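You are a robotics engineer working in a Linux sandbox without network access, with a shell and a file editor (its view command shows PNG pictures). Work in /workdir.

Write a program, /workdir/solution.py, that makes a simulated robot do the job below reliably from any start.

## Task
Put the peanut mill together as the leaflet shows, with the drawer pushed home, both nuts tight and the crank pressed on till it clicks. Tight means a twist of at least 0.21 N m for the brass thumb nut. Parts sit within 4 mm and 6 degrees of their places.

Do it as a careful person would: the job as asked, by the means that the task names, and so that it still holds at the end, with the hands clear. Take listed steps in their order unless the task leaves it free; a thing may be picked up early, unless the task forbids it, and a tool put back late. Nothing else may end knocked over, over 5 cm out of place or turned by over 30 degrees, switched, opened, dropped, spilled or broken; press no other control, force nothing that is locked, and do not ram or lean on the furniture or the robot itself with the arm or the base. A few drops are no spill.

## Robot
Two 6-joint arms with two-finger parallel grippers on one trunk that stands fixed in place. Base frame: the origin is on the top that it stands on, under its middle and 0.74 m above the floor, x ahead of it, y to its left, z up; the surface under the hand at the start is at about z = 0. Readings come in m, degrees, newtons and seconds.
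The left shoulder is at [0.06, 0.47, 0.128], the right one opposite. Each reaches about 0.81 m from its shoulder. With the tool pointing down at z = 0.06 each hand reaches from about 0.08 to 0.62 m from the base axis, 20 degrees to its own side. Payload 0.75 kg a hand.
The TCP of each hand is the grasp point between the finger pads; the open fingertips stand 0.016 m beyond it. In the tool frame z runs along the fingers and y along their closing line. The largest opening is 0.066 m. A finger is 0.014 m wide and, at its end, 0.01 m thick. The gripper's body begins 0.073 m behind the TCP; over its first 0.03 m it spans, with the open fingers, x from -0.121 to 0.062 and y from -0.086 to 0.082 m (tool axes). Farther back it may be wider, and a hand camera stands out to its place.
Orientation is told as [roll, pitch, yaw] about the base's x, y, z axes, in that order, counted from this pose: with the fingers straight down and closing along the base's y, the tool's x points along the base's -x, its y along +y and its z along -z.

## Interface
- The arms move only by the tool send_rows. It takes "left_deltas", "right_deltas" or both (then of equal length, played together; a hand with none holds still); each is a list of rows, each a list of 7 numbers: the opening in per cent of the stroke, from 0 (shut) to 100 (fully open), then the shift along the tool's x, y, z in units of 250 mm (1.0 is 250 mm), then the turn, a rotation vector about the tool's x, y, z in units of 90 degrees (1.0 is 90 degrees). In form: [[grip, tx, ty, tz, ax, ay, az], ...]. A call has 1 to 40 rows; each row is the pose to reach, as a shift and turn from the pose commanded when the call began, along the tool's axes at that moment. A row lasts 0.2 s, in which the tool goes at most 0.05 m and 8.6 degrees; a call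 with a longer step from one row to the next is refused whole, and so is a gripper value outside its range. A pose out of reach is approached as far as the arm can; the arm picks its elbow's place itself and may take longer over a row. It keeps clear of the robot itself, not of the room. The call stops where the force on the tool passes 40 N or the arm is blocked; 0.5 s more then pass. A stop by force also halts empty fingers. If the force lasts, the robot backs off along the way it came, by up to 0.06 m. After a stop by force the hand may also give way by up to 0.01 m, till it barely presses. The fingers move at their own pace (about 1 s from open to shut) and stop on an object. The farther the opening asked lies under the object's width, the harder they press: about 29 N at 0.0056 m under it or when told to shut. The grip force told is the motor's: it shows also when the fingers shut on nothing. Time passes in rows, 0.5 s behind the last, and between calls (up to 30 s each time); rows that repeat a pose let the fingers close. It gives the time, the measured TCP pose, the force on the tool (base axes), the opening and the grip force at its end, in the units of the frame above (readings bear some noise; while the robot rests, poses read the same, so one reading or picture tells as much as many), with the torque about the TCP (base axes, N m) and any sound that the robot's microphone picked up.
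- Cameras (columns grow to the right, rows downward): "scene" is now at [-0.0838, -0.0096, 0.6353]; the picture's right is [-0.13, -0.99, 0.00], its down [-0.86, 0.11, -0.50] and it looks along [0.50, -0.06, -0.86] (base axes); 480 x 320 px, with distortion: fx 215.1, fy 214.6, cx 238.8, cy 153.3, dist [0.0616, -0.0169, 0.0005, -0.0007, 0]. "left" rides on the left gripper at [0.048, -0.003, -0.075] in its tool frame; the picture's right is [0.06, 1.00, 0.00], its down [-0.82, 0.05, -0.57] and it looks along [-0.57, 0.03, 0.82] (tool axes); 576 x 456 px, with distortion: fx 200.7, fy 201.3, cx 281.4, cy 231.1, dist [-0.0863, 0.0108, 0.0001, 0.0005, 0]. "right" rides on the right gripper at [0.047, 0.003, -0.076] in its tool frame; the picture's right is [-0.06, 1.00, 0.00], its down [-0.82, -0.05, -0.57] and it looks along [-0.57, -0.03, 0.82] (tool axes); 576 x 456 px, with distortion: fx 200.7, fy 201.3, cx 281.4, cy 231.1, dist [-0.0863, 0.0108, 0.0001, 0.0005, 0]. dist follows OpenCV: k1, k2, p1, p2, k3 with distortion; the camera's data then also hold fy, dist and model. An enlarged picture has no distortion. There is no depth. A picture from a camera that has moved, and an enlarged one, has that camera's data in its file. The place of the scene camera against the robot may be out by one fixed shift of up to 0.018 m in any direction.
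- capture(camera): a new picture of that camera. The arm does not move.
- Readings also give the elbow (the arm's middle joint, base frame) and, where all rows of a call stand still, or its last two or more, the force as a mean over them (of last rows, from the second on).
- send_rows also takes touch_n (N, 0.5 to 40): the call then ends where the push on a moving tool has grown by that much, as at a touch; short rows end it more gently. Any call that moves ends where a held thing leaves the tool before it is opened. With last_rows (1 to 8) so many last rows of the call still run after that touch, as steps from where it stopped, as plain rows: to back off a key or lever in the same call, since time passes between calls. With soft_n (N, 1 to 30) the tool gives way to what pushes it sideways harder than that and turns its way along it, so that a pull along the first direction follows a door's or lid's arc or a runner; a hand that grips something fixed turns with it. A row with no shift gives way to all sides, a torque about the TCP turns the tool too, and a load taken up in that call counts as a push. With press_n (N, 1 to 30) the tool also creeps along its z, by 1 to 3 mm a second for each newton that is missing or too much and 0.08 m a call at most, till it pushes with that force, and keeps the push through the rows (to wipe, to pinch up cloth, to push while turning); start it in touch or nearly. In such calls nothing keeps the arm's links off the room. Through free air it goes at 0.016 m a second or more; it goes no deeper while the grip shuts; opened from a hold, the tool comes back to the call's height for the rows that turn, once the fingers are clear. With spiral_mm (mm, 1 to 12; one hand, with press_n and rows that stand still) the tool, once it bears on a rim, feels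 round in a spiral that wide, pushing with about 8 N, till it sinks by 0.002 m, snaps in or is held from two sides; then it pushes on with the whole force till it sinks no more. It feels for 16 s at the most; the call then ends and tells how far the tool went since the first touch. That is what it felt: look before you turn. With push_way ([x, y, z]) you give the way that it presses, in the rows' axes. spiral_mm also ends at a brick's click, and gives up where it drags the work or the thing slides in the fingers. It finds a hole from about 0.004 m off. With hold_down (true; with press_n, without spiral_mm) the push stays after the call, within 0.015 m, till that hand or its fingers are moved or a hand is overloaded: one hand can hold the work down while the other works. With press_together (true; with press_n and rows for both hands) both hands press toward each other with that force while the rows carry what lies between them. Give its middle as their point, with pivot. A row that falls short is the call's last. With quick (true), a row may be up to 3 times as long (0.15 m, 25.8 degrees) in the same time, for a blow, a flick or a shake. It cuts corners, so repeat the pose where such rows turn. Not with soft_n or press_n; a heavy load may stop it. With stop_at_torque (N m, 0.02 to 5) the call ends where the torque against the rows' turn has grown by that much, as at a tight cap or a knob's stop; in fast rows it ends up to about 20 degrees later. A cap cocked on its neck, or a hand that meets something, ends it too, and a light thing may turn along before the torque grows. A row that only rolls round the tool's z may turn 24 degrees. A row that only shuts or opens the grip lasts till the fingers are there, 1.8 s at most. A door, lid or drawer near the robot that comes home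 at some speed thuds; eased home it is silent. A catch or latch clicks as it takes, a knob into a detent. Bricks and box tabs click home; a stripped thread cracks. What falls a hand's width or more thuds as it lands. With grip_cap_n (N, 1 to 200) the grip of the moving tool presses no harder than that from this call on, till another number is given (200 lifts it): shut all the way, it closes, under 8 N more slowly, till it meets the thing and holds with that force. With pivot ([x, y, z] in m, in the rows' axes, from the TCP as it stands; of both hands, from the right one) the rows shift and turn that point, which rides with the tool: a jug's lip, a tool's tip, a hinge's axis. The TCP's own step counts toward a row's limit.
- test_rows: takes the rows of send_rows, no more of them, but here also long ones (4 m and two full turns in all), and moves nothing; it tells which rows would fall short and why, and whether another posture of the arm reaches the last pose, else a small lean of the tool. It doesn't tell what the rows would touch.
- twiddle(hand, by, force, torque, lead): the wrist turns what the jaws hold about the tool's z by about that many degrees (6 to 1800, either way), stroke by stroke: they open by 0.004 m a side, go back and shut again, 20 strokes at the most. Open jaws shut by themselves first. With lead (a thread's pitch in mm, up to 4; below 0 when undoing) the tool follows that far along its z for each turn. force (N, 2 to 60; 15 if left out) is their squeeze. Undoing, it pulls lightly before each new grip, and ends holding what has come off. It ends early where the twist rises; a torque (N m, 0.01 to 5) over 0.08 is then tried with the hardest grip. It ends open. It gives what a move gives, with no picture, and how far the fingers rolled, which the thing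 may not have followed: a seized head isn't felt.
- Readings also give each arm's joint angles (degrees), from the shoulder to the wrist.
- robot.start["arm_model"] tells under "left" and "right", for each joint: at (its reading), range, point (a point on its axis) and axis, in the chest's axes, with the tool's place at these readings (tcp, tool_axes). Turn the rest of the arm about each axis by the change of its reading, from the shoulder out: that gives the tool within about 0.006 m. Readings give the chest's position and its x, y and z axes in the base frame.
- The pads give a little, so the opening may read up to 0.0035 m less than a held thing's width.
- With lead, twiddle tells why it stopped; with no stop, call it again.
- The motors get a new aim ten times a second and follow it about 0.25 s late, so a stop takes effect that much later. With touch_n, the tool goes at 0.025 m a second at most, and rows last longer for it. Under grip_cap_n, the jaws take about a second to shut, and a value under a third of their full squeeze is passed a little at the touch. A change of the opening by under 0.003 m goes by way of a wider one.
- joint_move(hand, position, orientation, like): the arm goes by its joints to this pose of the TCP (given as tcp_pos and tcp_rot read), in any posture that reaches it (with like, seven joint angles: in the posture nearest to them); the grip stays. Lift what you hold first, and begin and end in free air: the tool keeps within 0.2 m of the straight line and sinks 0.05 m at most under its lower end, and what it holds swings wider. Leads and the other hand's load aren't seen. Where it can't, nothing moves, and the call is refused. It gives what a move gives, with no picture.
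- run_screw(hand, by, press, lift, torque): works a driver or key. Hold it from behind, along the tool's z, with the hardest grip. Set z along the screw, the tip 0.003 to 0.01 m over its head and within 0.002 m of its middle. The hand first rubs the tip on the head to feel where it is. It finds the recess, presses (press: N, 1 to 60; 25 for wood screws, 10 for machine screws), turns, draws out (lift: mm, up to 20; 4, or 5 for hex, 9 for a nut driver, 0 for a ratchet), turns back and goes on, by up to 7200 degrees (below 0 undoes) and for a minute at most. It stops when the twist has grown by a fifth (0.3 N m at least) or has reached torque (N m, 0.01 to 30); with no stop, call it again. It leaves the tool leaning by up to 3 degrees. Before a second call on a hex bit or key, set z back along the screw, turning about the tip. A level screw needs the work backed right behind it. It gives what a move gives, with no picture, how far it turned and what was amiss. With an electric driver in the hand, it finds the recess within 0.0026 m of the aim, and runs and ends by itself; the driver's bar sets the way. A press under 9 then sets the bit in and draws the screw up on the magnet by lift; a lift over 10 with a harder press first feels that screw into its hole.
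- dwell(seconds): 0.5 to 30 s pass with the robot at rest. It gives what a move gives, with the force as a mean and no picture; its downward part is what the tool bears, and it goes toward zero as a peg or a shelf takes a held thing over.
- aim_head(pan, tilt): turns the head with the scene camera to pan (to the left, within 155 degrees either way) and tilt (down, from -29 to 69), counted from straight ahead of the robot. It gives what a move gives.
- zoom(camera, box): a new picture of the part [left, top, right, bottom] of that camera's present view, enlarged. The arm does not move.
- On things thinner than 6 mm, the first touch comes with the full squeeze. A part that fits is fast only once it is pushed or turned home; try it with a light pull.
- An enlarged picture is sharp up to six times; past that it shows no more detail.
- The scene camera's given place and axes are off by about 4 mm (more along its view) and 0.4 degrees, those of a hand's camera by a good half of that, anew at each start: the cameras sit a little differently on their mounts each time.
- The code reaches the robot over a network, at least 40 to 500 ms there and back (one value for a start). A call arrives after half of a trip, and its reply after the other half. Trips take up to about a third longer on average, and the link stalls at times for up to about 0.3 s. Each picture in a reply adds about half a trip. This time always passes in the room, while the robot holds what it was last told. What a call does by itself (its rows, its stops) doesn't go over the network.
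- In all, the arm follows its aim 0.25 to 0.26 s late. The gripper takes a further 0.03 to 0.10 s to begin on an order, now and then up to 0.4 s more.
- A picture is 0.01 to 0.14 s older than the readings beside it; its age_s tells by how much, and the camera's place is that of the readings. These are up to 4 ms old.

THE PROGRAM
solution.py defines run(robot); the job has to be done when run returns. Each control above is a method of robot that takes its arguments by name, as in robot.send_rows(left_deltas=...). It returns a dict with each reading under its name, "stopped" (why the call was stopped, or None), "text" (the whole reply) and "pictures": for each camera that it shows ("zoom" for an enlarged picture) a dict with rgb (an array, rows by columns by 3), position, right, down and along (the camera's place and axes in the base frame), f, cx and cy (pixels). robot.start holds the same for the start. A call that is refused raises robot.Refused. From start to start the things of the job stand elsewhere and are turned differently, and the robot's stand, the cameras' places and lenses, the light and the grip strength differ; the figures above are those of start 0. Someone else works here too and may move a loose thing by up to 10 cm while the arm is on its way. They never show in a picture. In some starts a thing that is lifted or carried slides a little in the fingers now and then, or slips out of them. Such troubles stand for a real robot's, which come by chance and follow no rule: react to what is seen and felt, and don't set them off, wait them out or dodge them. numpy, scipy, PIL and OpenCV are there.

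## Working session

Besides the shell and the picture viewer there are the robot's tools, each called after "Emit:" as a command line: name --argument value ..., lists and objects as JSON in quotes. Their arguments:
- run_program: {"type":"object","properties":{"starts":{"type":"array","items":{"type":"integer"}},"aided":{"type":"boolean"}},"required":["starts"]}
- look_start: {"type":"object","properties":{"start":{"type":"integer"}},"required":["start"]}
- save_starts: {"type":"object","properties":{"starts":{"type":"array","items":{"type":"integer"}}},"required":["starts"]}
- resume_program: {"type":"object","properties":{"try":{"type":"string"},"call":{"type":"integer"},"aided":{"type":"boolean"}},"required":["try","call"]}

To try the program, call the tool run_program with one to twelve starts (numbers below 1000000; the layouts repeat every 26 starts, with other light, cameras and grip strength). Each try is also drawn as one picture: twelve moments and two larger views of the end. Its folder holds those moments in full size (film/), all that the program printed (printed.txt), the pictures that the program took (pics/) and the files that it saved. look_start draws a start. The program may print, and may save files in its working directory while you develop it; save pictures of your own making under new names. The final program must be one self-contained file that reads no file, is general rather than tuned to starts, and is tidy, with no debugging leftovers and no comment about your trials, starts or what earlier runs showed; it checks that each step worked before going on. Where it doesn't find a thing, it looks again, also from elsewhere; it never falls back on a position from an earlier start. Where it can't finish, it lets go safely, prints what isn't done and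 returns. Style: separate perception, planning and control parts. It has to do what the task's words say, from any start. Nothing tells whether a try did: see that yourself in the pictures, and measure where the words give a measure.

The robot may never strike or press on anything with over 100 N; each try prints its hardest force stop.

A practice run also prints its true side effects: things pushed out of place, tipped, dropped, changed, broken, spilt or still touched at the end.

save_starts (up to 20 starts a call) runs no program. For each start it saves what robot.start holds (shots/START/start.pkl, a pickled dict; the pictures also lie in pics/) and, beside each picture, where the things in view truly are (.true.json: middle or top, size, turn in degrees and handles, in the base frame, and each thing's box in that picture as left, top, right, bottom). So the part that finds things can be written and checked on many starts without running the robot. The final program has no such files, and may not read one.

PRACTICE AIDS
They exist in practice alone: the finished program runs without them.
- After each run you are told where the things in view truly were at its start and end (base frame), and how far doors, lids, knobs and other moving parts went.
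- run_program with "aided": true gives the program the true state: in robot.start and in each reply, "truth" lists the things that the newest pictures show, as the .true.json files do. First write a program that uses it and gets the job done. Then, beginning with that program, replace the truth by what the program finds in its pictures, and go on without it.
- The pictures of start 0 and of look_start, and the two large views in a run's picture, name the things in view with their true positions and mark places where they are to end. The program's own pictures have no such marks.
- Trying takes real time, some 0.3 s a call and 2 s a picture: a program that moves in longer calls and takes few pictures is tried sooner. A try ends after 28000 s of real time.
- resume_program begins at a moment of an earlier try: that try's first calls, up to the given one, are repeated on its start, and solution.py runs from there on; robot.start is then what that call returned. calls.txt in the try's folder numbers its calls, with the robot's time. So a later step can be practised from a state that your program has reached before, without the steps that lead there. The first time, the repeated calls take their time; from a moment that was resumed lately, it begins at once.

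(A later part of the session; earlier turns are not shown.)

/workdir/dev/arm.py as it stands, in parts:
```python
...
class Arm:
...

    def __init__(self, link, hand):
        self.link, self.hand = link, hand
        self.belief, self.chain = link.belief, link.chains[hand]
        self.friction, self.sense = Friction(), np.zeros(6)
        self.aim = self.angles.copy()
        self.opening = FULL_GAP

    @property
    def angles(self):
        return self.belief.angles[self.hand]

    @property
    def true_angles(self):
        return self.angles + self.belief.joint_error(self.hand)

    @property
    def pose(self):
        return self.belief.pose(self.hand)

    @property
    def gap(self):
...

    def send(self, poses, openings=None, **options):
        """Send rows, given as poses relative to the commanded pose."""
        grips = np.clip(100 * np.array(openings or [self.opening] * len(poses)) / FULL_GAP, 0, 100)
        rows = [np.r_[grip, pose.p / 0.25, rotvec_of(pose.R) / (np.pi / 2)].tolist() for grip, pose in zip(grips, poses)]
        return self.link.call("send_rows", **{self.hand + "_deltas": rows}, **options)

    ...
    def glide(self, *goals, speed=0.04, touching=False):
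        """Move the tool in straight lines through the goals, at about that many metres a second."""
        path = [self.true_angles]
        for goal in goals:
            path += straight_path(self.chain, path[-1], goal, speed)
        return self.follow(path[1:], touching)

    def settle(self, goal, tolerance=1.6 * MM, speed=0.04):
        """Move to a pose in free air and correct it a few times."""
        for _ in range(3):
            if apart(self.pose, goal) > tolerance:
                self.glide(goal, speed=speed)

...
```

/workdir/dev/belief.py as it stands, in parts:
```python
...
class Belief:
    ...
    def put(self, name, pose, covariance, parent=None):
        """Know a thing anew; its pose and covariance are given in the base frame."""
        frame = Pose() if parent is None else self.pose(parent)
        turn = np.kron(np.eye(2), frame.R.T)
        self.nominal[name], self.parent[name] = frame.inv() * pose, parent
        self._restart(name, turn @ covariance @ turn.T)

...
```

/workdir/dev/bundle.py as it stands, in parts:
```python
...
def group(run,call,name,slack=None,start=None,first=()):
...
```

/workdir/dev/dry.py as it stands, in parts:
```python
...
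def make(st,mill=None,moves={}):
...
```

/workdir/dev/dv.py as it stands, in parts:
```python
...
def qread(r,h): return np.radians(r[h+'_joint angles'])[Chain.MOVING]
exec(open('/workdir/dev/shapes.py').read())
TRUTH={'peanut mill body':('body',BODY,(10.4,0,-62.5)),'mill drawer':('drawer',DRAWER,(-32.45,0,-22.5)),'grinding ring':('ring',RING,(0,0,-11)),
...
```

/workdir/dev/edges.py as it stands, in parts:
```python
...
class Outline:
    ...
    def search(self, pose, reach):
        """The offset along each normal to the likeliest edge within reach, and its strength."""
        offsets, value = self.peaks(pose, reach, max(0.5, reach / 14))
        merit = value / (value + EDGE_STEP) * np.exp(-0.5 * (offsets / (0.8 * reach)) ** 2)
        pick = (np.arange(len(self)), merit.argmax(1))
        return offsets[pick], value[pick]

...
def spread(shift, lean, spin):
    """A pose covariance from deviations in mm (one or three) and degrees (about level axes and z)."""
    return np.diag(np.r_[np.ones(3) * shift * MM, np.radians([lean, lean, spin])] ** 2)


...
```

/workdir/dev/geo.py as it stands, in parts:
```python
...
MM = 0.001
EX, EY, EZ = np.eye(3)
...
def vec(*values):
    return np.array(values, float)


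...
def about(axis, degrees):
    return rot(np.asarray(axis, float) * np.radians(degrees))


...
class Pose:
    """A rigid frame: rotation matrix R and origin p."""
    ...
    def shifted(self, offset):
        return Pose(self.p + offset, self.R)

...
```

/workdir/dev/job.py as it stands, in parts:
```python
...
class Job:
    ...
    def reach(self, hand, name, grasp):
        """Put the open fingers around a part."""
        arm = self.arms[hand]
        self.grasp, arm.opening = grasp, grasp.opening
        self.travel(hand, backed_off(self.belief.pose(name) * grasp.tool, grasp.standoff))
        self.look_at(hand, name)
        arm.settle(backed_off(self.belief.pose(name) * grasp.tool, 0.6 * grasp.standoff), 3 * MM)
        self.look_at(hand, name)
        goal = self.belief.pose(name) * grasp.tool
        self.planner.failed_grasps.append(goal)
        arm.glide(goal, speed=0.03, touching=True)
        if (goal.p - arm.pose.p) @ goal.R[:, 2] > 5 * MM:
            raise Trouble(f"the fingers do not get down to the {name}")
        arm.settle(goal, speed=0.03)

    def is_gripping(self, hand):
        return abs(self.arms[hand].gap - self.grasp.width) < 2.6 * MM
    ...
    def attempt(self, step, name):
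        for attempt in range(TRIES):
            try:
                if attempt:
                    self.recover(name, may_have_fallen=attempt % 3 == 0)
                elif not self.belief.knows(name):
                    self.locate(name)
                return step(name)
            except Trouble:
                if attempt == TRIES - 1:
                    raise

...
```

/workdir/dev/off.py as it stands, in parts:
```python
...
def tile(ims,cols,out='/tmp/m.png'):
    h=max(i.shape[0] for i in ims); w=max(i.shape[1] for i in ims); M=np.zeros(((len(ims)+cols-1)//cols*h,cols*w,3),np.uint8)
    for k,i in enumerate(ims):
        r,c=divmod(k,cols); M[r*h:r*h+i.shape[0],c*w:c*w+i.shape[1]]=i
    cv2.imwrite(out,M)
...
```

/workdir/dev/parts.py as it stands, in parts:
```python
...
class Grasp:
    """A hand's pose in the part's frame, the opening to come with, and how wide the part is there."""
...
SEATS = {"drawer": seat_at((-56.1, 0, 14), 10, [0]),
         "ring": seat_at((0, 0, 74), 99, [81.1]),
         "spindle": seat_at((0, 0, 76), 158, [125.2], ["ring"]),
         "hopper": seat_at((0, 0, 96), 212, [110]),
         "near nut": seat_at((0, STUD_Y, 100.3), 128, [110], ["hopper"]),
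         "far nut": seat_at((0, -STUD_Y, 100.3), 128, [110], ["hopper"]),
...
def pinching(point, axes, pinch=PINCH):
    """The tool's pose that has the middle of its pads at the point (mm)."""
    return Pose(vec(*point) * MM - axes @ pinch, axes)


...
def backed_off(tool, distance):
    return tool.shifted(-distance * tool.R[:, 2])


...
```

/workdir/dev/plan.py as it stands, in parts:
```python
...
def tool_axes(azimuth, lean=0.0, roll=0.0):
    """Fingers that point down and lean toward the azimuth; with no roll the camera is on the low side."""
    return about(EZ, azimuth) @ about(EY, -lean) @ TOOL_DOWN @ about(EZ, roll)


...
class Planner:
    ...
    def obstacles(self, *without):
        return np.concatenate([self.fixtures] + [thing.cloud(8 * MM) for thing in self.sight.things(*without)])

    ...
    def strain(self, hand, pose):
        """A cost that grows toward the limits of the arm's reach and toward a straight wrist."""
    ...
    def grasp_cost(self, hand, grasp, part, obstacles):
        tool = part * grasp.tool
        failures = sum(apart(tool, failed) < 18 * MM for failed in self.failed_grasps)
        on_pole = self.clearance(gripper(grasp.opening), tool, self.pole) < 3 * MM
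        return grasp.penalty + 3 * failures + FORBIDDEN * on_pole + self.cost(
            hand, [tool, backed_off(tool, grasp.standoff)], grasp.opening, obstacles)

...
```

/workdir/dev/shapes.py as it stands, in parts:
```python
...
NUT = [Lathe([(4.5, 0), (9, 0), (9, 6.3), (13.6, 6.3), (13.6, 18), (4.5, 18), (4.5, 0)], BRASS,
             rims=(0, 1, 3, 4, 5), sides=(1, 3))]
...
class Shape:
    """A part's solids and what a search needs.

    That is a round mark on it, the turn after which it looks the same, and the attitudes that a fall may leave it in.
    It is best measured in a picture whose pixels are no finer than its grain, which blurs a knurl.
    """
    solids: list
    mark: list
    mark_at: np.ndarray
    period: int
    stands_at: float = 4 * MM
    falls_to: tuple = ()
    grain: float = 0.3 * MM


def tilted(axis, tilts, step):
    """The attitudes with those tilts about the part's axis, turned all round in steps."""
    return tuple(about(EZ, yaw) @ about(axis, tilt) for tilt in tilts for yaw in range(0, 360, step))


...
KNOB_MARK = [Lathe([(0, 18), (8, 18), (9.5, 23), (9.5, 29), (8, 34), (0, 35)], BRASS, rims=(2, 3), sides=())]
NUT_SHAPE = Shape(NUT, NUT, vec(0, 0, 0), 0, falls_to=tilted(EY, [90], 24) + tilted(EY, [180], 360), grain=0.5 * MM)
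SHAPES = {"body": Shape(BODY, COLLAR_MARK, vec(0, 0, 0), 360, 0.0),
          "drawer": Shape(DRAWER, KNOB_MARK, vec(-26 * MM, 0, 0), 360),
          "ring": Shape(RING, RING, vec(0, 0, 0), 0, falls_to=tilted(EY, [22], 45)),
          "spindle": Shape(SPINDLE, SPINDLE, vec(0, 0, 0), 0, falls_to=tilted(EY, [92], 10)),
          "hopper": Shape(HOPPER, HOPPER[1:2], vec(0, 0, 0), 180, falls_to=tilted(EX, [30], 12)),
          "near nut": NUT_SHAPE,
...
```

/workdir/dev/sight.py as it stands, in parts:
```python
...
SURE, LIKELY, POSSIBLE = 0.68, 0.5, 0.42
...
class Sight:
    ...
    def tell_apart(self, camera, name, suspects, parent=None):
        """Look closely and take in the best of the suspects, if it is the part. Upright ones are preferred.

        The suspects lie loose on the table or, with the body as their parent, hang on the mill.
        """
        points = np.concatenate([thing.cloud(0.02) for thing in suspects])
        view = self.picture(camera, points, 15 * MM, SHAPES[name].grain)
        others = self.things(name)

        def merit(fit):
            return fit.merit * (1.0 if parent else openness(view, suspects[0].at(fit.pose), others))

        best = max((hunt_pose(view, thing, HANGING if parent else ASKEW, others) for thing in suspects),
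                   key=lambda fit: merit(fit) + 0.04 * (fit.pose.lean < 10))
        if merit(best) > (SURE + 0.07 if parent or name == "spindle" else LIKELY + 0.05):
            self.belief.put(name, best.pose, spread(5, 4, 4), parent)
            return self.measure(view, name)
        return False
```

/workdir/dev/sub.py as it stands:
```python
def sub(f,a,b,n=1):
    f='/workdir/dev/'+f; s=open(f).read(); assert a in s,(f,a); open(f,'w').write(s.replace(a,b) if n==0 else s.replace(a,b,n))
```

```bash
cd /workdir; for s in 61 62; do echo == $s; grep -a '!!!\|DROP\|apart\|righting\|out of reach\|Error\|stopped in' runs/047_start$s/log.txt | sed 's/  */ /g' | cut -c1-200; done
```

```text
== 61
[84 278s] !!! trouble in lift : the cover is not where it was
[84 278s] !!! trouble in stack : the cover is not where it was
[90 291s] DROP believed cover [ 192. -263. 17.] 0 8s
[91 291s] DROP true [([190.0, -264.0, 17.0], -90.0, 0)]
[141 441s] DROP crank from [ 60. -253. 124.]
[141 441s] !!! trouble in press_crank : injected drop
[141 441s] !!! trouble in fit_crank : injected drop
[164 555s] apart crank [ -24. -250. 19.] 0.75/98 0.72/98 0.51/157 0.28/114
[165 555s] DROP fallen crank [ -24. -248. 16.] 98 [([-24.0, -254.0, 16.0], 44.0, 101)]
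[165 555s] righting right [ 77. -17. 159. 56. 33. 74.] [105. 13. 143. -67. 74. 155.] [ 197.5 -297.8 3.7] [ -0. -0. -171.5]
[174 592s] send_rows {} stops so far: 1, the hardest at 41 N / stopped in row 3 (right hand): the force on the tool passed its limit at 41 N (the readings are from after the stop); the commanded pose 
[174 592s] !!! trouble in lift : the right arm was stopped: stopped in row 3 (right hand): the force on the tool passed its limit at 41 N (the readings are from after the stop); the commanded pose is 
[174 592s] !!! trouble in stand_up : the right arm was stopped: stopped in row 3 (right hand): the force on the tool passed its limit at 41 N (the readings are from after the stop); the commanded pose
[175 592s] DROP true [([-26.0, -253.0, 16.0], 45.0, 101)]
[175 592s] !!! trouble in recover : the right arm was stopped: stopped in row 3 (right hand): the force on the tool passed its limit at 41 N (the readings are from after the stop); the commanded pose 
[194 669s] apart crank [236. 16. 205.] 0.31/3 0.25/0 0.24/1
[198 710s] apart crank [ -24. -248. 19.] 0.75/98 0.75/98 0.55/155 0.34/89 0.28/40
[199 710s] DROP fallen crank [ -25. -247. 16.] 98 [([-26.0, -253.0, 16.0], 45.0, 101)]
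[199 710s] righting right [118. -12. 147. 5. 37. 67.] [ 54. -12. 147. 12. 45. -1.] [ 150. -275.6 19.1] [109.6 -52.5 100.3]
[212 754s] DROP crank from [ -46. -262. 47.]
[212 754s] !!! trouble in put_down : injected drop
[212 754s] !!! trouble in stand_up : injected drop
[213 754s] DROP true [([7.0, -307.0, 26.0], 49.0, 14)]
[213 754s] !!! trouble in recover : injected drop
[226 828s] apart crank [174. -49. 19.] 0.64/67 0.40/100 0.38/71 0.37/78 0.36/78 0.21/99
[227 828s] DROP fallen crank [198. -41. 29.] 66 [([7.0, -307.0, 26.0], 49.0, 14)]
[227 828s] righting right [ 90. 17. 115. -48. 41. 142.] [ 21. -3. 145. 40. 56. -89.] [ 211.9 -298.7 15.5] [-96.3 -0.3 146.7]
[232 863s] !!! trouble in lift : the crank is not where it was
[232 863s] !!! trouble in stand_up : the crank is not where it was
[233 863s] DROP true [([7.0, -307.0, 26.0], 49.0, 14)]
[233 863s] !!! trouble in recover : the crank is not where it was
[239 878s] DROP believed crank [ 9. -301. 31.] 0 15s
[240 878s] DROP true [([7.0, -307.0, 26.0], 49.0, 14)]
[244 905s] !!! trouble in lift : the crank is not where it was
[244 905s] !!! trouble in press_crank : the crank is not where it was
[244 905s] !!! trouble in fit_crank : the crank is not where it was
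[251 923s] DROP believed crank [ 10. -300. 31.] 0 15s
[252 923s] DROP true [([7.0, -307.0, 26.0], 49.0, 14)]
[256 950s] !!! trouble in lift : the crank is not where it was
[256 950s] !!! trouble in press_crank : the crank is not where it was
[256 950s] !!! trouble in fit_crank : the crank is not where it was
[267 1018s] apart crank [ 12. -308. 19.] 0.78/13 0.47/99 0.47/79 0.46/98 0.44/97 0.42/100 0.42/80 0.39/91 0.32/93
[267 1018s] DROP believed crank [ 9. -307. 26.] 13 114s
[268 1018s] DROP true [([7.0, -307.0, 26.0], 49.0, 14)]
[270 1042s] send_rows {} right hand out of reach, approached as far as the arm can: row 7 (row 7: the arm would meet the robot's body; short by 0.005 m and 0.0 degrees) / stops so far: 1, the hardest 
[270 1042s] !!! trouble in lift : the right arm fell short
[270 1042s] !!! trouble in press_crank : the right arm fell short
[270 1042s] !!! trouble in fit_crank : the right arm fell short
== 62
[135 379s] DROP crank from [ 47. -244. 103.]
[135 379s] !!! trouble in press_crank : injected drop
[135 379s] !!! trouble in fit_crank : injected drop
[155 450s] apart crank [233. 20. 205.] 0.18/0 0.17/1 0.17/1
[159 489s] apart crank [168. -46. 19.] 0.61/65 0.38/71 0.33/88 0.29/66 0.18/91
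[160 489s] DROP fallen crank [191. -36. 28.] 65 [([86.0, -338.0, 48.0], 106.0, 140)]
[160 489s] righting right [ 91. 19. 112. -48. 44. 147.] [ 43. -4. 147. 52. 46. -76.] [ 157.4 -230.8 15.2] [-94.1 3.4 146.8]
[170 529s] !!! trouble in lift : the crank is not in the fingers
[170 529s] !!! trouble in stand_up : the crank is not in the fingers
[171 529s] DROP true [([86.0, -337.0, 48.0], 106.0, 140)]
[171 529s] !!! trouble in recover : the crank is not in the fingers
[191 603s] apart crank [232. 21. 205.] 0.20/2 0.18/0 0.15/2
[195 644s] apart crank [136. 32. 19.] 0.47/90
[198 652s] apart crank [ 108. -358. 19.] 0.19/1 0.18/66 0.13/85
[201 661s] apart crank [ 126. -388. 19.] 0.61/77 0.59/77 0.36/76 0.35/15 0.32/81 0.28/84 0.23/87
[202 661s] DROP fallen crank [ 127. -365. 21.] 77 [([86.0, -335.0, 46.0], 105.0, 144)]
[202 661s] righting right [ 62. -9. 143. -10. 66. -20.] [111. 6. 140. -54. 72. 147.] [ 146.1 -159.2 3.5] [ 0. 0. -8.4]
[205 679s] !!! trouble in lift : the crank is not where it was
[205 679s] !!! trouble in stand_up : the crank is not where it was
[206 679s] DROP true [([86.0, -335.0, 46.0], 105.0, 144)]
[206 679s] !!! trouble in recover : the crank is not where it was
[225 752s] apart crank [232. 21. 205.] 0.21/2 0.20/2 0.15/1
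[229 791s] apart crank [168. -46. 19.] 0.64/65 0.39/61 0.30/78 0.27/67 0.22/84 0.21/91
[230 791s] DROP fallen crank [192. -36. 28.] 61 [([87.0, -334.0, 45.0], 104.0, 145)]
[230 791s] righting right [ 79. 13. 120. -6. 19. -80.] [ 50. -0. 139. 35. 55. 141.] [ 143.4 -234.1 14.8] [-80.2 18. 135.1]
[236 829s] send_rows {} stops so far: 1, the hardest at 42 N / stopped in row 9 (right hand): the force on the tool passed its limit at 42 N (the readings are from after the stop); the commanded pose 
[236 829s] !!! trouble in lift : the right arm was stopped: stopped in row 9 (right hand): the force on the tool passed its limit at 42 N (the readings are from after the stop); the commanded pose is 
[236 829s] !!! trouble in stand_up : the right arm was stopped: stopped in row 9 (right hand): the force on the tool passed its limit at 42 N (the readings are from after the stop); the commanded pose
[237 829s] DROP true [([87.0, -334.0, 44.0], 104.0, 146)]
[237 829s] !!! trouble in recover : the right arm was stopped: stopped in row 9 (right hand): the force on the tool passed its limit at 42 N (the readings are from after the stop); the commanded pose 
[256 897s] apart crank [231. 21. 205.] 0.27/3 0.22/2 0.15/0
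[260 936s] apart crank [165. -46. 19.] 0.60/65 0.56/61 0.49/89 0.26/73 0.26/69 0.24/91 0.18/83
[261 936s] DROP fallen crank [190. -36. 29.] 65 [([88.0, -333.0, 43.0], 103.0, 148)]
[261 936s] righting right [ 92. 19. 112. -48. 44. 147.] [ 43. -4. 147. 52. 46. -76.] [ 157.3 -230.8 15.2] [-93.8 3.1 146.8]
[271 977s] !!! trouble in lift : the crank is not in the fingers
[271 977s] !!! trouble in stand_up : the crank is not in the fingers
[272 977s] DROP true [([88.0, -332.0, 42.0], 104.0, 148)]
[272 977s] !!! trouble in recover : the crank is not in the fingers
[292 1050s] apart crank [231. 21. 205.] 0.21/2 0.17/2 0.14/0
[296 1090s] apart crank [136. 38. 19.] 0.48/89
[299 1098s] apart crank [ 105. -346. 19.] 0.36/73 0.30/82 0.26/6 0.20/97
[302 1107s] apart crank [ 96. -394. 19.] 0.53/7 0.35/82 0.30/89 0.29/99 0.27/87 0.27/99 0.26/84
[311 1164s] apart crank [166. 146. 19.] 0.21/85
[314 1171s] apart crank [-12. 388. 19.] 0.16/83 0.11/88
[317 1180s] apart crank [ 90. 394. 19.] 0.28/83 0.22/89 0.21/90 0.18/92
[320 1191s] apart crank [ 28. 386. 19.] 0.15/98 0.07/106
[321 1191s] DROP true [([89.0, -329.0, 36.0], 103.0, 154)]
[321 1191s] !!! trouble in recover : the crank is not to be seen
[340 1273s] apart crank [232. 21. 205.] 0.23/2 0.19/2 0.15/2
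[344 1314s] apart crank [138. 44. 19.] 0.50/90 0.48/90
[347 1324s] apart crank [ 114. -343. 19.] 0.30/17 0.24/92 0.24/29 0.23/53
[350 1335s] apart crank [ 94. -394. 19.] 0.44/85 0.32/76 0.32/89 0.30/98 0.30/82 0.27/87 0.23/57
[353 1350s] apart crank [250. -64. 19.] 0.45/85 0.40/115 0.32/115
[359 1398s] apart crank [165. -46. 19.] 0.64/110 0.35/81 0.28/86 0.16/88 0.14/84 0.12/85 0.12/84 0.11/84
[362 1414s] apart crank [166. 143. 19.] 0.24/94
[365 1420s] apart crank [-12. 388. 19.] 0.34/98 0.12/85
[368 1429s] apart crank [ 94. 388. 19.] 0.26/88 0.22/85 0.15/91
[369 1429s] DROP true [([95.0, -327.0, 29.0], 91.0, 177)]
[369 1429s] !!! trouble in recover : the crank is not to be seen
```

```bash
cd /workdir; export OMP_NUM_THREADS=1 OPENBLAS_NUM_THREADS=1; ./lg 047_start61 164 176 220 | grep -av "body OK\|checkpoint"; ./lg 047_start61 199 214 220 | grep -av "body OK\|checkpoint"; cat > /tmp/a.py <<'E'
import cv2,glob,numpy as np,sys
sys.path.insert(0,"/workdir/dev")
from off import tile
ims=[]
for r,c in (('61',164),('61',168),('61',170),('61',226),('61',267),('62',159),('62',201),('62',164),('62',167)):
    fs=sorted(glob.glob('runs/047_start%s/v*.jpg'%r),key=lambda f:abs(int(f[-7:-4])-c)); print(fs[0])
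    ims.append(cv2.resize(cv2.imread(fs[0]),(520,411)))
tile(ims,3)
E
python3 /tmp/a.py
```

```text
[164 555s] see right crank OK 0.75/263 moved [0 0 -0.2] [0.4 -0.2 -0.1] in mill [-237.7 -369 15.9] [117.9 -43.7 106.2]
[164 555s] apart crank [-24 -250 19] 0.75/98 0.72/98 0.51/157 0.28/114
[165 555s] DROP fallen crank [-24 -248 16] 98 [([-24.0, -254.0, 16.0], 44.0, 101)]
[165 555s] righting right [77 -17 159 56 33 74] [105 13 143 -67 74 155] [197.5 -297.8 3.7] [0 0 -171.5]
[165 555s] --- lift ['right', 'crank']
[166 576s] move r 88.1 to [37 -264 109] err [2.5 2.2 2.6] [0.8 -0.4 -0.3] F [0 1 2] gap 43.5
[167 579s] move r 47.7 to [37 -264 64] err [0.9 -0.1 0.6] [0.2 0 -0] F [0 0 2] gap 43.5
[168 579s] see right crank OK 0.73/221 moved [0.8 0.5 0.7] [0.1 0.2 0.1] in mill [-237.2 -368.9 16.3] [118.1 -43.5 106]
[169 583s] move r 18.7 to [31 -257 48] err [0.9 0.2 -1.7] [-0.1 0 0.1] F [1 1 4] gap 43.5
[170 583s] see right crank OK 0.75/202 moved [-0.1 0.2 0.3] [0.2 0 -0] in mill [-237.3 -368.8 16.4] [118.2 -43.6 105.9]
[171 587s] move r T 25.8 to [20 -247 26] err [2.5 1.1 3] [0.6 -0.1 0.2] F [10 -12 21] gap 43.7
[172 588s] move r 4.1 to [20 -247 26] err [2.4 1.3 3] [0.4 0.3 -0.6] F [8 -10 19] gap 43.7
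[173 590s] move r 4.1 to [20 -247 26] err [2.2 1.5 2.7] [0.5 0.2 -0.7] F [8 -11 23] gap 43.7
[174 592s] send_rows {} stops so far: 1, the hardest at 41 N / stopped in row 3 (right hand): the force on the tool passed its limit at 41 N (the readings are from after the stop); the commanded pose is now the measured 
[174 592s] move r 3.8 to [20 -247 26] err [1.5 1.9 4] [0.9 0.2 -0.4] F [3 -4 9] gap 43.5
[174 592s] !!! trouble in lift : the right arm was stopped: stopped in row 3 (right hand): the force on the tool passed its limit at 41 N (the readings are from after the stop); the commanded pose is now the measured one
[174 592s] !!! trouble in stand_up : the right arm was stopped: stopped in row 3 (right hand): the force on the tool passed its limit at 41 N (the readings are from after the stop); the commanded pose is now the measured
[175 592s] DROP true [([-26.0, -253.0, 16.0], 45.0, 101)]
[175 592s] !!! trouble in recover : the right arm was stopped: stopped in row 3 (right hand): the force on the tool passed its limit at 41 N (the readings are from after the stop); the commanded pose is now the measured 
[176 592s] truth {'name': 'mill crank', 'centre': [-0.026, -0.253, 0.016], 'yaw': 45.0, 'tilt': 101, 'foot_top_z': [-0.009, 0.04]}
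[199 710s] DROP fallen crank [-25 -247 16] 98 [([-26.0, -253.0, 16.0], 45.0, 101)]
[199 710s] righting right [118 -12 147 5 37 67] [54 -12 147 12 45 -1] [150 -275.6 19.1] [109.6 -52.5 100.3]
[199 710s] --- lift ['right', 'crank']
[200 729s] send_rows {} stops so far: 1, the hardest at 41 N 
[200 729s] move r 121.3 to [-53 -270 85] err [0.5 0.4 -0.4] [0 0.1 -0.4] F [1 0 2] gap 38.6
[201 731s] send_rows {} stops so far: 1, the hardest at 41 N 
[201 731s] move r 17.6 to [-53 -270 67] err [0.1 0.5 0.4] [0.1 0.1 0.2] F [0 1 2] gap 38.6
[202 731s] see right crank OK 0.75/249 moved [0.2 0.6 0.3] [0.2 0.6 0.1] in mill [-238.6 -368.8 15.5] [119.5 -41.8 106.3]
[203 735s] send_rows {} stops so far: 1, the hardest at 41 N 
[203 735s] move r 18.0 to [-54 -268 49] err [0.5 1.1 0.2] [0.1 -0.1 -0.1] F [-2 0 2] gap 38.6
[204 735s] see right crank OK 0.84/246 moved [-0.2 0 -0] [0.3 0.2 0] in mill [-238.7 -368.9 15.5] [119.8 -42 106.1]
[205 739s] send_rows {} stops so far: 1, the hardest at 41 N 
[205 739s] move r T 27.2 to [-57 -266 22] err [-0.1 0.9 -0.1] [-0.1 -0.3 0.4] F [1 1 3] gap 38.6
[206 740s] send_rows {} stops so far: 1, the hardest at 41 N 
[206 740s] grip r 0 gap 19.5 force 32.4
[207 743s] send_rows {} stops so far: 1, the hardest at 41 N 
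[207 743s] move r 30.0 to [-59 -265 52] err [-0.6 -0.4 0.3] [-0.2 -0.1 0.6] F [0 0 -4] gap 19.5 [-239.1 -369.5 45.7] [120 -41.3 106.5]
[207 743s] --- put_down ['right', 'crank']
[208 744s] send_rows {} stops so far: 1, the hardest at 41 N 
[208 744s] move r 21.1 to [-38 -267 55] err [1.2 -0.1 -0.1] [0 0.1 -0.4] F [-3 3 -2] gap 19.5 [-217.2 -366.3 47.7] [119.7 -41.7 106.2]
[209 748s] send_rows {} stops so far: 1, the hardest at 41 N 
[209 748s] move r 19.9 to [-44 -261 72] err [-1.6 1.3 -0.8] [0.5 -0.1 -0.3] F [2 -4 -1] gap 19.5 [-219.1 -365.3 59.6] [60.5 -28.1 139.2]
[210 750s] send_rows {} stops so far: 1, the hardest at 41 N 
[210 750s] grip r 38 gap 38.7 force 0.1
[211 752s] send_rows {} stops so far: 1, the hardest at 41 N 
[211 752s] move r 30.0 to [-46 -260 102] err [1 -0.5 -1.5] [-0.5 -0.1 0.2] F [0 0 -3] gap 38.7 [-218.1 -365.6 88.1] [60.2 -27.5 139.5]
[212 754s] send_rows {} stops so far: 1, the hardest at 41 N 
[212 754s] grip r 0 gap 0.0 force 24.7
[212 754s] DROP crank from [-46 -262 47]
[212 754s] !!! trouble in put_down : injected drop
[212 754s] !!! trouble in stand_up : injected drop
[213 754s] DROP true [([7.0, -307.0, 26.0], 49.0, 14)]
[213 754s] !!! trouble in recover : injected drop
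[214 754s] truth {'name': 'mill crank', 'centre': [0.007, -0.307, 0.026], 'yaw': 49.0, 'tilt': 14, 'foot_top_z': [-0.01, 0.062]}
runs/047_start61/v164.jpg
runs/047_start61/v168.jpg
runs/047_start61/v170.jpg
runs/047_start61/v226.jpg
runs/047_start61/v267.jpg
runs/047_start62/v159.jpg
runs/047_start62/v201.jpg
runs/047_start62/v163.jpg
runs/047_start62/v165.jpg
```

View /tmp/m.png

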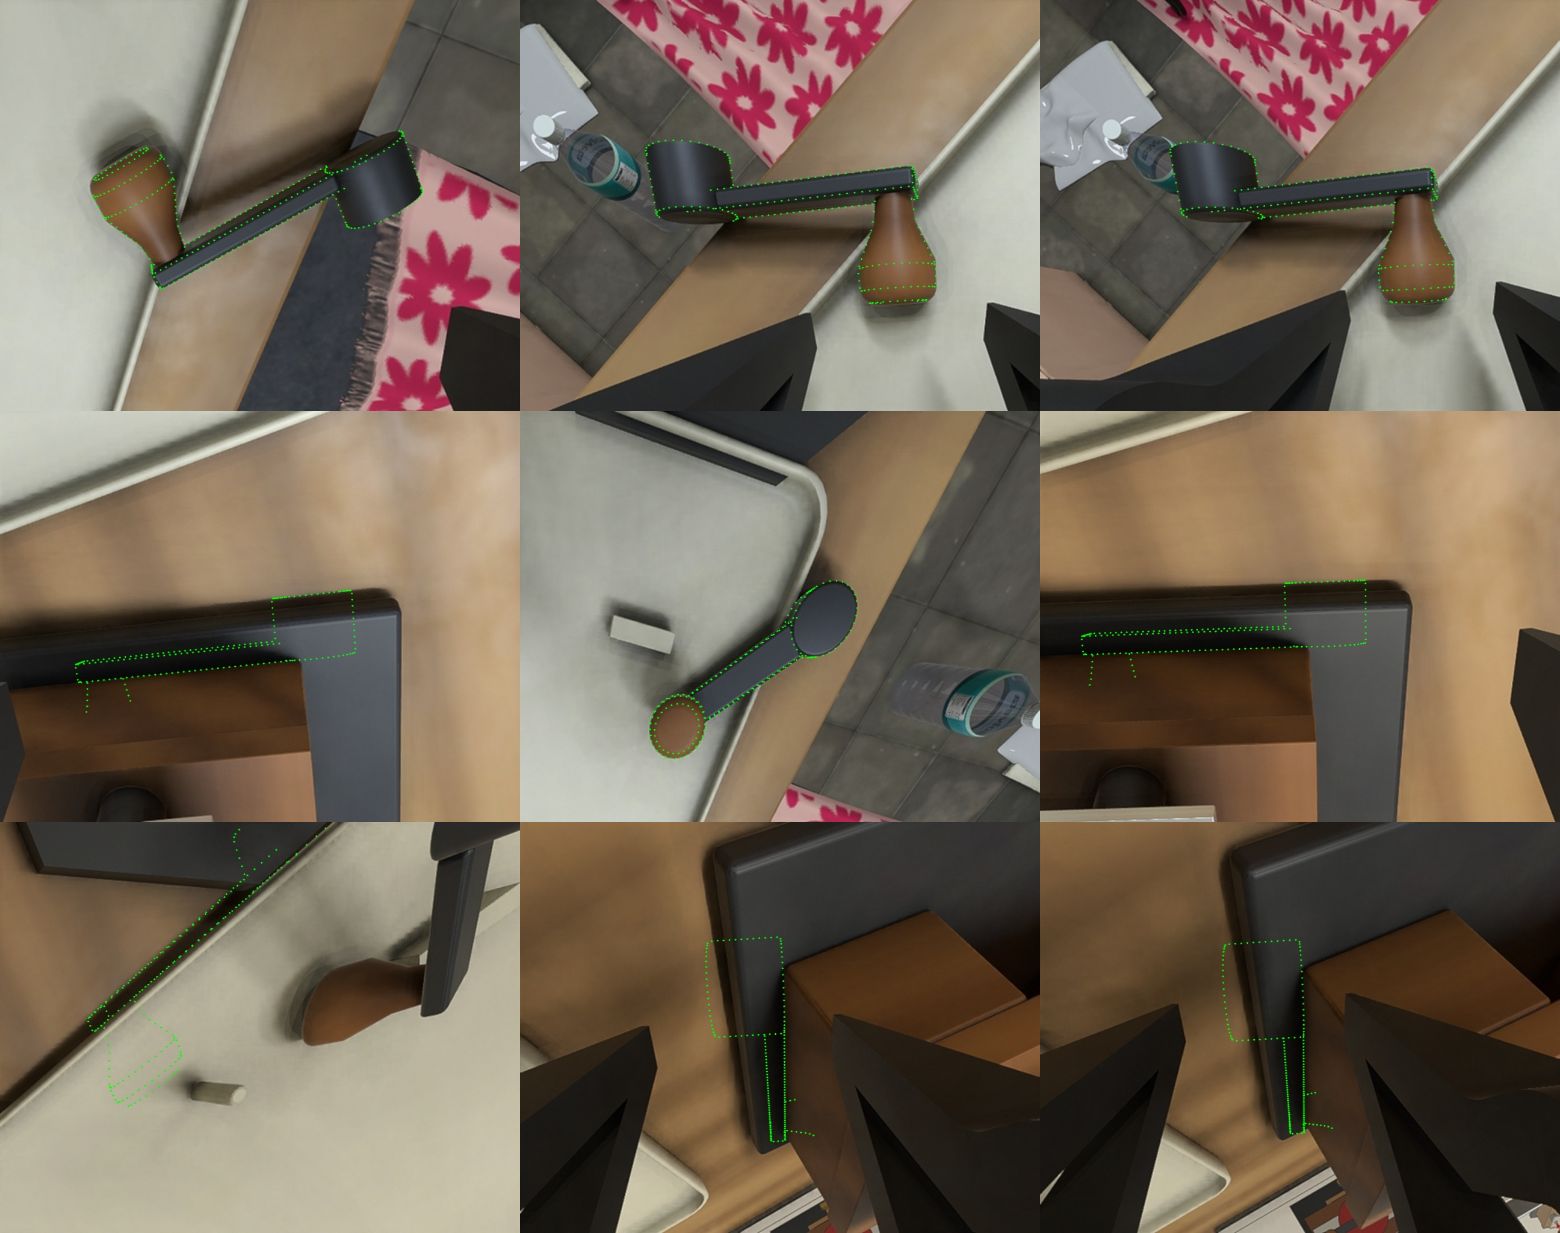

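```bash
cd /workdir; export OMP_NUM_THREADS=1 OPENBLAS_NUM_THREADS=1; for r in 026_start3 029_start10 029_start32 037_start32 040_start54 040_start57 040_start59 033_start6; do echo == $r; grep -a -B3 -A9 'left the tool; the' runs/$r/log.txt | grep -a 'move .*\]$\|truth\|stopped in' | grep -av '!!!' | sed 's/  */ /g' | cut -c1-190 | head -12; done; grep -ah 'DROP' runs/04[23]*/log.txt | grep -a -A2 'crank' | cut -c1-200 | head -40
```

```text
== 026_start3
[54 163s] send_rows {} stopped in row 7 (right hand): the held thing left the tool; the commanded pose is now the measured one 
[54 163s] move r 30.0 to [ 52. -172. 62.] err [-2. 1.2 2.2] [ 0.2 0. -0.1] F [-1. 2. 0.] gap 0.0 [-167.9 -214.7 36.6] [0.1 0.2 5.3]
[55 163s] truth {'name': 'peanut mill body', 'centre': [0.226, 0.03, 0.063], 'yaw': -95.0, 'tilt': 0, 'foot_top_z': [0.0, 0.125]}
[55 163s] truth {'name': 'mill drawer', 'centre': [0.213, 0.031, 0.037], 'yaw': -94.0, 'tilt': 0, 'foot_top_z': [0.014, 0.059]}
[55 163s] truth {'name': 'grinding ring', 'centre': [0.05, -0.17, 0.015], 'yaw': -90.0, 'tilt': 0, 'foot_top_z': [0.004, 0.026]}
[55 163s] truth {'name': 'grinding spindle', 'centre': [0.15, -0.32, 0.063], 'yaw': -90.0, 'tilt': 0, 'foot_top_z': [0.004, 0.122]}
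[55 163s] truth {'name': 'mill hopper', 'centre': [0.25, -0.23, 0.032], 'yaw': -90.0, 'tilt': 0, 'foot_top_z': [0.004, 0.059]}
[55 163s] truth {'name': 'hopper cover', 'centre': [0.15, -0.2, 0.017], 'yaw': -90.0, 'tilt': 0, 'foot_top_z': [0.004, 0.03]}
[55 163s] truth {'name': 'brass thumb nut', 'centre': [0.012, 0.324, 0.013], 'yaw': -90.0, 'tilt': 0, 'foot_top_z': [0.004, 0.022]}
[55 163s] truth {'name': 'brass thumb nut', 'centre': [0.012, 0.26, 0.013], 'yaw': -90.0, 'tilt': 0, 'foot_top_z': [0.004, 0.022]}
[240 805s] move r 30.0 to [ 147. -201. 63.] err [-0.8 1. -1.2] [ 0.1 -0.1 0. ] F [ 0. -0. -5.] gap 29.1 [ -66.6 -235.8 33.1] [0. 0. 5.4]
[241 812s] send_rows {} stopped in row 9 (right hand): the held thing left the tool; the commanded pose is now the measured one 
== 029_start10
[262 906s] move r 30.0 to [ 49. -244. 56.] err [ 0.2 -0.5 -1. ] [-0.1 -0. -0. ] F [-2. 1. -4.] gap 25.5 [-107.3 -338.1 33.8] [-0.7 0. 12.8]
[263 911s] send_rows {} stopped in row 9 (right hand): the held thing left the tool; the commanded pose is now the measured one 
[263 911s] move r 405.0 to [241. 53. 252.] err [-190.2 -294.5 -105.9] [-0.4 -0.1 12.2] F [0. 3. 1.] gap 0.2 [-106.1 -334.6 124.8] [-0.3 -0.2 12.2]
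[264 911s] truth {'name': 'mill crank', 'centre': [0.051, -0.275, 0.031], 'yaw': -102.0, 'tilt': 0, 'foot_top_z': [0.004, 0.058]}
== 029_start32
[25 90s] move l 30.0 to [246. 345. 72.] err [-1.3 -1.9 0.2] [-0.2 0.3 -0.5] F [-0. -0. -3.] gap 0.1 [-55.2 244.8 33.7] [-0.3 0.3 12.9]
[26 93s] send_rows {} stopped in row 1 (left hand): the held thing left the tool; the commanded pose is now the measured one 
[26 93s] move l 287.3 to [108. 113. 178.] err [ 136.4 229.3 -103.3] [-0.4 0.1 12.9] F [-0. 0. 2.] gap 0.1 [-54.6 243.8 35.5] [-0.5 0.1 12.9]
[27 93s] truth {'name': 'mill drawer', 'centre': [0.257, 0.313, 0.027], 'yaw': -83.0, 'tilt': 0, 'foot_top_z': [0.004, 0.049]}
[27 93s] truth {'name': 'drawer tray', 'centre': [0.23, 0.31, 0.007], 'yaw': -86.0, 'tilt': 0, 'foot_top_z': [0.0, 0.014]}
== 037_start32
[180 599s] send_rows {} stopped in row 8 (left hand): the held thing left the tool; the commanded pose is now the measured one 
[180 599s] move l 30.0 to [136. 336. 58.] err [ 1.1 -1. -0.3] [ 0.3 -0.3 -0.1] F [2. 0. 1.] gap 0.1 [-144. 256.5 34.1] [ 0.3 -0.2 9.2]
[181 599s] truth {'name': 'brass thumb nut', 'centre': [0.143, 0.335, 0.013], 'yaw': -82.0, 'tilt': 0, 'foot_top_z': [0.004, 0.022]}
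[181 599s] truth {'name': 'brass thumb nut', 'centre': [0.258, 0.139, 0.11], 'yaw': -173.0, 'tilt': 0, 'foot_top_z': [0.101, 0.119]}
== 040_start54
[264 948s] send_rows {} stopped in row 8 (right hand): the held thing left the tool; the commanded pose is now the measured one 
[264 948s] move r 30.0 to [ 59. -252. 57.] err [-1.1 3.5 1.5] [0.8 0.2 0.4] F [0. 0. 2.] gap 0.1 [-147.4 -311.7 36.1] [0.8 0.3 9.6]
[265 948s] truth {'name': 'mill crank', 'centre': [0.058, -0.286, 0.031], 'yaw': -87.0, 'tilt': 0, 'foot_top_z': [0.004, 0.058]}
== 040_start57
[235 812s] send_rows {} stopped in row 7 (right hand): the held thing left the tool; the commanded pose is now the measured one 
[235 812s] move r 30.0 to [ 163. -193. 63.] err [-1.1 3.3 0.9] [0.1 0.1 0.5] F [0. 1. 2.] gap 0.0 [ -88.1 -224.6 34.5] [ 0.1 0.2 -8.4]
[236 812s] truth {'name': 'hopper cover', 'centre': [0.164, -0.19, 0.017], 'yaw': -92.0, 'tilt': 0, 'foot_top_z': [0.004, 0.03]}
== 040_start59
[263 872s] move r 30.0 to [ 58. -254. 56.] err [ 0.4 -0.8 -1.6] [-0.3 0.2 -0.1] F [-0. 2. -4.] gap 25.2 [-135.4 -315.6 33.9] [-0.4 0.1 9.9]
[264 875s] send_rows {} stopped in row 10 (right hand): the held thing left the tool; the commanded pose is now the measured one 
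[264 875s] move r 394.8 to [248. 31. 251.] err [-189.4 -282.1 -102.3] [-0. 0. 10.2] F [1. 2. 2.] gap 0.0 [-136.1 -312.1 127.7] [-0. 0. 10.2]
[265 875s] truth {'name': 'mill crank', 'centre': [0.044, -0.303, 0.018], 'yaw': -125.0, 'tilt': 81, 'foot_top_z': [-0.003, 0.039]}
== 033_start6
[91 235s] send_rows {} stopped in row 7 (right hand): the held thing left the tool; the commanded pose is now the measured one 
[91 235s] move r 30.0 to [ 31. -162. 62.] err [0.2 1.3 2.2] [ 0.4 0.2 -0.2] F [-1. 0. 0.] gap 0.3 [-169.4 -251.1 36.3] [0.3 0.2 8.9]
[91 235s] DROP trouble ring the right arm was stopped: stopped in row 7 (right hand): the held thing left the tool; the commanded pose is now the measured one
[139 348s] move l 30.0 to [143. 320. 57.] err [ 0.3 -0.1 0.3] [ 0.1 0.2 -0.2] F [-0. -0. -3.] gap 5.8 [-137.9 241.4 34.2] [0.1 0.3 9.1]
[140 349s] send_rows {} stopped in row 2 (left hand): the held thing left the tool; the commanded pose is now the measured one 
[140 349s] move l 76.7 to [143. 320. 134.] err [ 1.1 -2.3 -74.2] [-0.3 -0.1 -0. ] F [-0. -1. 2.] gap 0.0 [-136.4 239.2 36.7] [-0.1 0.1 9.1]
[140 349s] DROP trouble far nut the left arm was stopped: stopped in row 2 (left hand): the held thing left the tool; the commanded pose is now the measured one
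[21 73s] DROP crank from [  98. -280.  123.] [([94.0, -320.0, 26.0], 11)]
[22 73s] DROP view 22
[38 104s] DROP ring from [  79. -140.  138.] [([77.0, -141.0, 15.0], 0)]
--
[22 82s] DROP crank from [  80. -266.   84.] [([111.0, -308.0, 18.0], 81)]
[23 82s] DROP view 23
[37 119s] DROP ring from [  81. -132.  136.] [([84.0, -135.0, 20.0], 11)]
--
[21 75s] DROP crank from [ 124. -277.  142.] [([88.0, -316.0, 18.0], 81)]
[22 75s] DROP view 22
[37 106s] DROP ring from [  81. -133.  135.] [([79.0, -134.0, 15.0], 0)]
--
[22 76s] DROP crank from [ 113. -276.  121.] [([109.0, -315.0, 26.0], 11)]
[23 76s] DROP view 23
[39 113s] DROP ring from [117. -93. 137.] [([109.0, -86.0, 21.0], 23)]
--
[24 75s] DROP crank from [  45. -246.   42.] [([52.0, -282.0, 31.0], 0)]
[25 75s] DROP view 25
[41 109s] DROP ring from [  61. -127.  137.] [([65.0, -130.0, 15.0], 0)]
--
[21 78s] DROP crank from [  73. -263.   69.] [([72.0, -297.0, 31.0], 0)]
[22 78s] DROP view 22
[36 114s] DROP ring from [  50. -172.  138.] [([50.0, -170.0, 15.0], 0)]
--
[21 77s] DROP crank from [ 125. -272.  121.] [([124.0, -311.0, 26.0], 11)]
[22 77s] DROP view 22
[37 111s] DROP ring from [  70. -167.   67.] [([70.0, -165.0, 15.0], 0)]
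--
[21 74s] DROP crank from [  77. -262.   67.] [([72.0, -298.0, 31.0], 0)]
[22 74s] DROP view 22
[37 105s] DROP ring from [  54. -172.  101.] [([49.0, -173.0, 15.0], 0)]
```

```bash
cd /workdir/dev; export OMP_NUM_THREADS=1 OPENBLAS_NUM_THREADS=1; python3 - <<'E'
from sub import sub
sub('shapes.py','''    It is best measured in a picture whose pixels are no finer than its grain, which blurs a knurl.
''','''    It is best measured with pixels no finer than its grain, which blurs a knurl. Its proof is the share of its outline
    that nothing else on the table is likely to match.
''')
sub('shapes.py','''    grain: float = 0.3 * MM
''','''    grain: float = 0.3 * MM
    proof: float = 0.68
''')
sub('shapes.py','''NUT_SHAPE = Shape(NUT, NUT, vec(0, 0, 0), 0, falls_to=tilted(EY, [90], 24) + tilted(EY, [180], 360), grain=0.5 * MM)''',
'''NUT_SHAPE = Shape(NUT, NUT, vec(0, 0, 0), 0, falls_to=tilted(EY, [90], 24) + tilted(EY, [180], 360),
                  grain=0.5 * MM, proof=0.52)''')
sub('shapes.py','''falls_to=tilted(EY, [92], 10)),''','''falls_to=tilted(EY, [92], 10), proof=0.75),''')
sub('sight.py','''(SURE + 0.07 if parent or name == "spindle" else LIKELY + 0.05):''','''(SURE + 0.07 if parent else SHAPES[name].proof):''')
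sub('job.py','''        arm.settle(goal, speed=0.03)

    def is_gripping''','''        if arm.is_pressing:
            arm.glide(backed_off(arm.pose, 1 * MM), speed=0.02, touching=True)
        else:
            arm.settle(goal, speed=0.03)

    def is_gripping''')
sub('arm.py','''    def send(self, poses''','''    @property
    def is_pressing(self):
        """Whether the force on the tool is more than the joints' friction accounts for."""
        return np.linalg.norm(self.link.readings[self.hand + "_force"]) > 15

    def send(self, poses''')
sub('job.py','may_have_fallen=attempt % 3 == 0','may_have_fallen=attempt > 1')
E
cat > /tmp/f.py <<'E'
import glob,re,numpy as np
F=[]
for f in sorted(glob.glob('/workdir/runs/040_*/log.txt')+glob.glob('/workdir/runs/037_*/log.txt')):
    L=open(f,errors='ignore').read().split('\n'); inl=False
    for l in L:
        if '--- lift' in l: inl=True
        if inl and re.search(r'move \w T',l):
            inl=False; m=re.search(r'F \[(.*?)\]',l); F.append((np.linalg.norm([float(x) for x in m.group(1).split()]),f.split('/')[3],re.sub(' +',' ',l)[:130]))
F.sort(); print(len(F),np.percentile([f[0] for f in F],[50,90,99])); [print(f) for f in F[-6:]]
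E
python3 /tmp/f.py
cat > /tmp/c.py <<'E'
import sys; sys.path.insert(0,"/workdir/dev")
from dry import *
r=np.random.default_rng(0); A=[]
for k in range(60):
    job=make(int(r.integers(13))); b=job.belief; home=b.pose('crank'); mill=b.pose('body')
    for n in ('ring','spindle','hopper','cover'): b.put(n,mill*SEATS[n].place,spread(1,1,1),'body')
    mid=home((0,-.032,0))+vec(*r.uniform(-.045,.045,2),0); R=about(EZ,home.yaw+r.uniform(-1,1)*(60 if k<30 else 180))@about(EX,r.choice([0,11])); P=Pose(mid-R@vec(0,-.032,0),R); P=Pose(np.r_[P.p[:2],.005],R)
    pl=job.planner; obs=pl.obstacles('right','crank'); seat=SEATS['crank']
    def c(turn,lean):
        g=Grasp(pinching((0,0,13),tool_axes(turn,lean)),50*MM,25.8*MM,45*MM)
        return pl.grasp_cost('right',g,P,obs)+sum(pl.strain('right',(mill*seat.place).shifted(EZ*l)*g.tool) for l in (0,.052))
    C={(t,l):c(t,l) for t in (90,60,120) for l in (20,10,30)}; best=min(C,key=C.get)
    A.append((C[90,20],C[best]))
    if C[90,20]>2: print(k,(P.p*1000).round(),round(P.yaw),'%.1f'%C[90,20],best,'%.1f'%C[best])
print((np.array(A)>8).mean(0))
E
python3 /tmp/c.py
```

```text
211 [2.44948974 3.31662479 4.44918643]
(np.float64(4.123105625617661), '040_start38', '[265 1009s] move r T 26.9 to [ 54. -242. 27.] err [-0.2 0.7 -0.6] [-0. -0. 0.5] F [0. 1. 4.] gap 49.8')
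(np.float64(4.123105625617661), '040_start52', '[224 775s] move r T 33.8 to [ 219. -183. 32.] err [1.8 0.6 0.8] [ 0.2 -0. -0.2] F [-1. 0. 4.] gap 56.2')
(np.float64(4.242640687119285), '040_start56', '[13 56s] move l T 30.5 to [229. 358. 43.] err [-0.5 -1.6 -1. ] [ 0.2 0.1 -0.2] F [-1. -1. 4.] gap 30.1')
(np.float64(4.47213595499958), '040_start55', '[13 58s] move l T 29.8 to [123. 256. 43.] err [0.7 0.4 1.2] [-0.2 -0.1 0. ] F [ 2. -0. 4.] gap 30.0')
(np.float64(10.099504938362077), '040_start58', '[156 496s] move l T 28.4 to [209. 263. 27.] err [ 0.4 -1.5 2. ] [ 0.1 0.1 -0.1] F [-1. 1. 10.] gap 43.6')
(np.float64(14.0), '040_start31', '[204 662s] move r T 25.3 to [99. 20. 27.] err [-0.1 0.7 4.4] [ 0.1 0. -0.3] F [-0. 0. 14.] gap 45.1')
0 [  66. -306.    5.] -61 300.6 (60, 30) 94.8
4 [  74. -260.    5.] -17 5.4 (90, 20) 5.4
7 [  92. -229.    5.] -10 4.5 (60, 20) 2.4
10 [  79. -237.    5.] -14 3.3 (60, 20) 2.0
13 [  30. -265.    5.] -44 8.9 (60, 30) 0.1
14 [ 113. -287.    5.] -57 30.6 (60, 20) 0.0
16 [  50. -286.    5.] 50 44.6 (120, 30) 0.0
19 [ 104. -202.    5.] -1 2.1 (120, 30) 1.0
21 [  59. -230.    5.] 44 2.4 (90, 30) 0.1
28 [  12. -219.    5.] 6 2.8 (60, 20) 1.1
32 [  35. -233.    5.] 11 2.5 (60, 30) 0.6
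33 [  82. -276.    5.] -31 104.6 (120, 20) 19.7
35 [  91. -263.    5.] -136 2.8 (90, 30) 1.6
36 [  56. -327.    5.] 114 125.2 (120, 30) 6.7
37 [ 103. -297.    5.] -51 103.1 (120, 20) 3.8
38 [  45. -279.    5.] 65 8.3 (120, 30) 5.1
39 [  67. -271.    5.] -154 6.8 (120, 30) 0.6
40 [  39. -310.    5.] 174 11.2 (60, 30) 2.5
41 [  19. -325.    5.] 131 29.4 (120, 20) 11.9
42 [  89. -321.    5.] -177 inf (120, 30) 2.1
45 [  35. -295.    5.] 66 191.3 (120, 30) 17.7
46 [  19. -319.    5.] 150 4.2 (90, 20) 4.2
47 [  62. -280.    5.] 9 82.8 (90, 10) 4.9
51 [ 112. -261.    5.] -149 2.6 (120, 30) 0.5
52 [  91. -281.    5.] -38 7.9 (120, 20) 3.8
53 [  97. -284.    5.] -34 2.3 (90, 20) 2.3
55 [  41. -340.    5.] -151 11.6 (60, 20) 9.0
58 [  71. -293.    5.] 28 268.4 (60, 20) 139.5
59 [  85. -317.    5.] 176 inf (120, 20) 4.0
[0.27 0.1 ]
```

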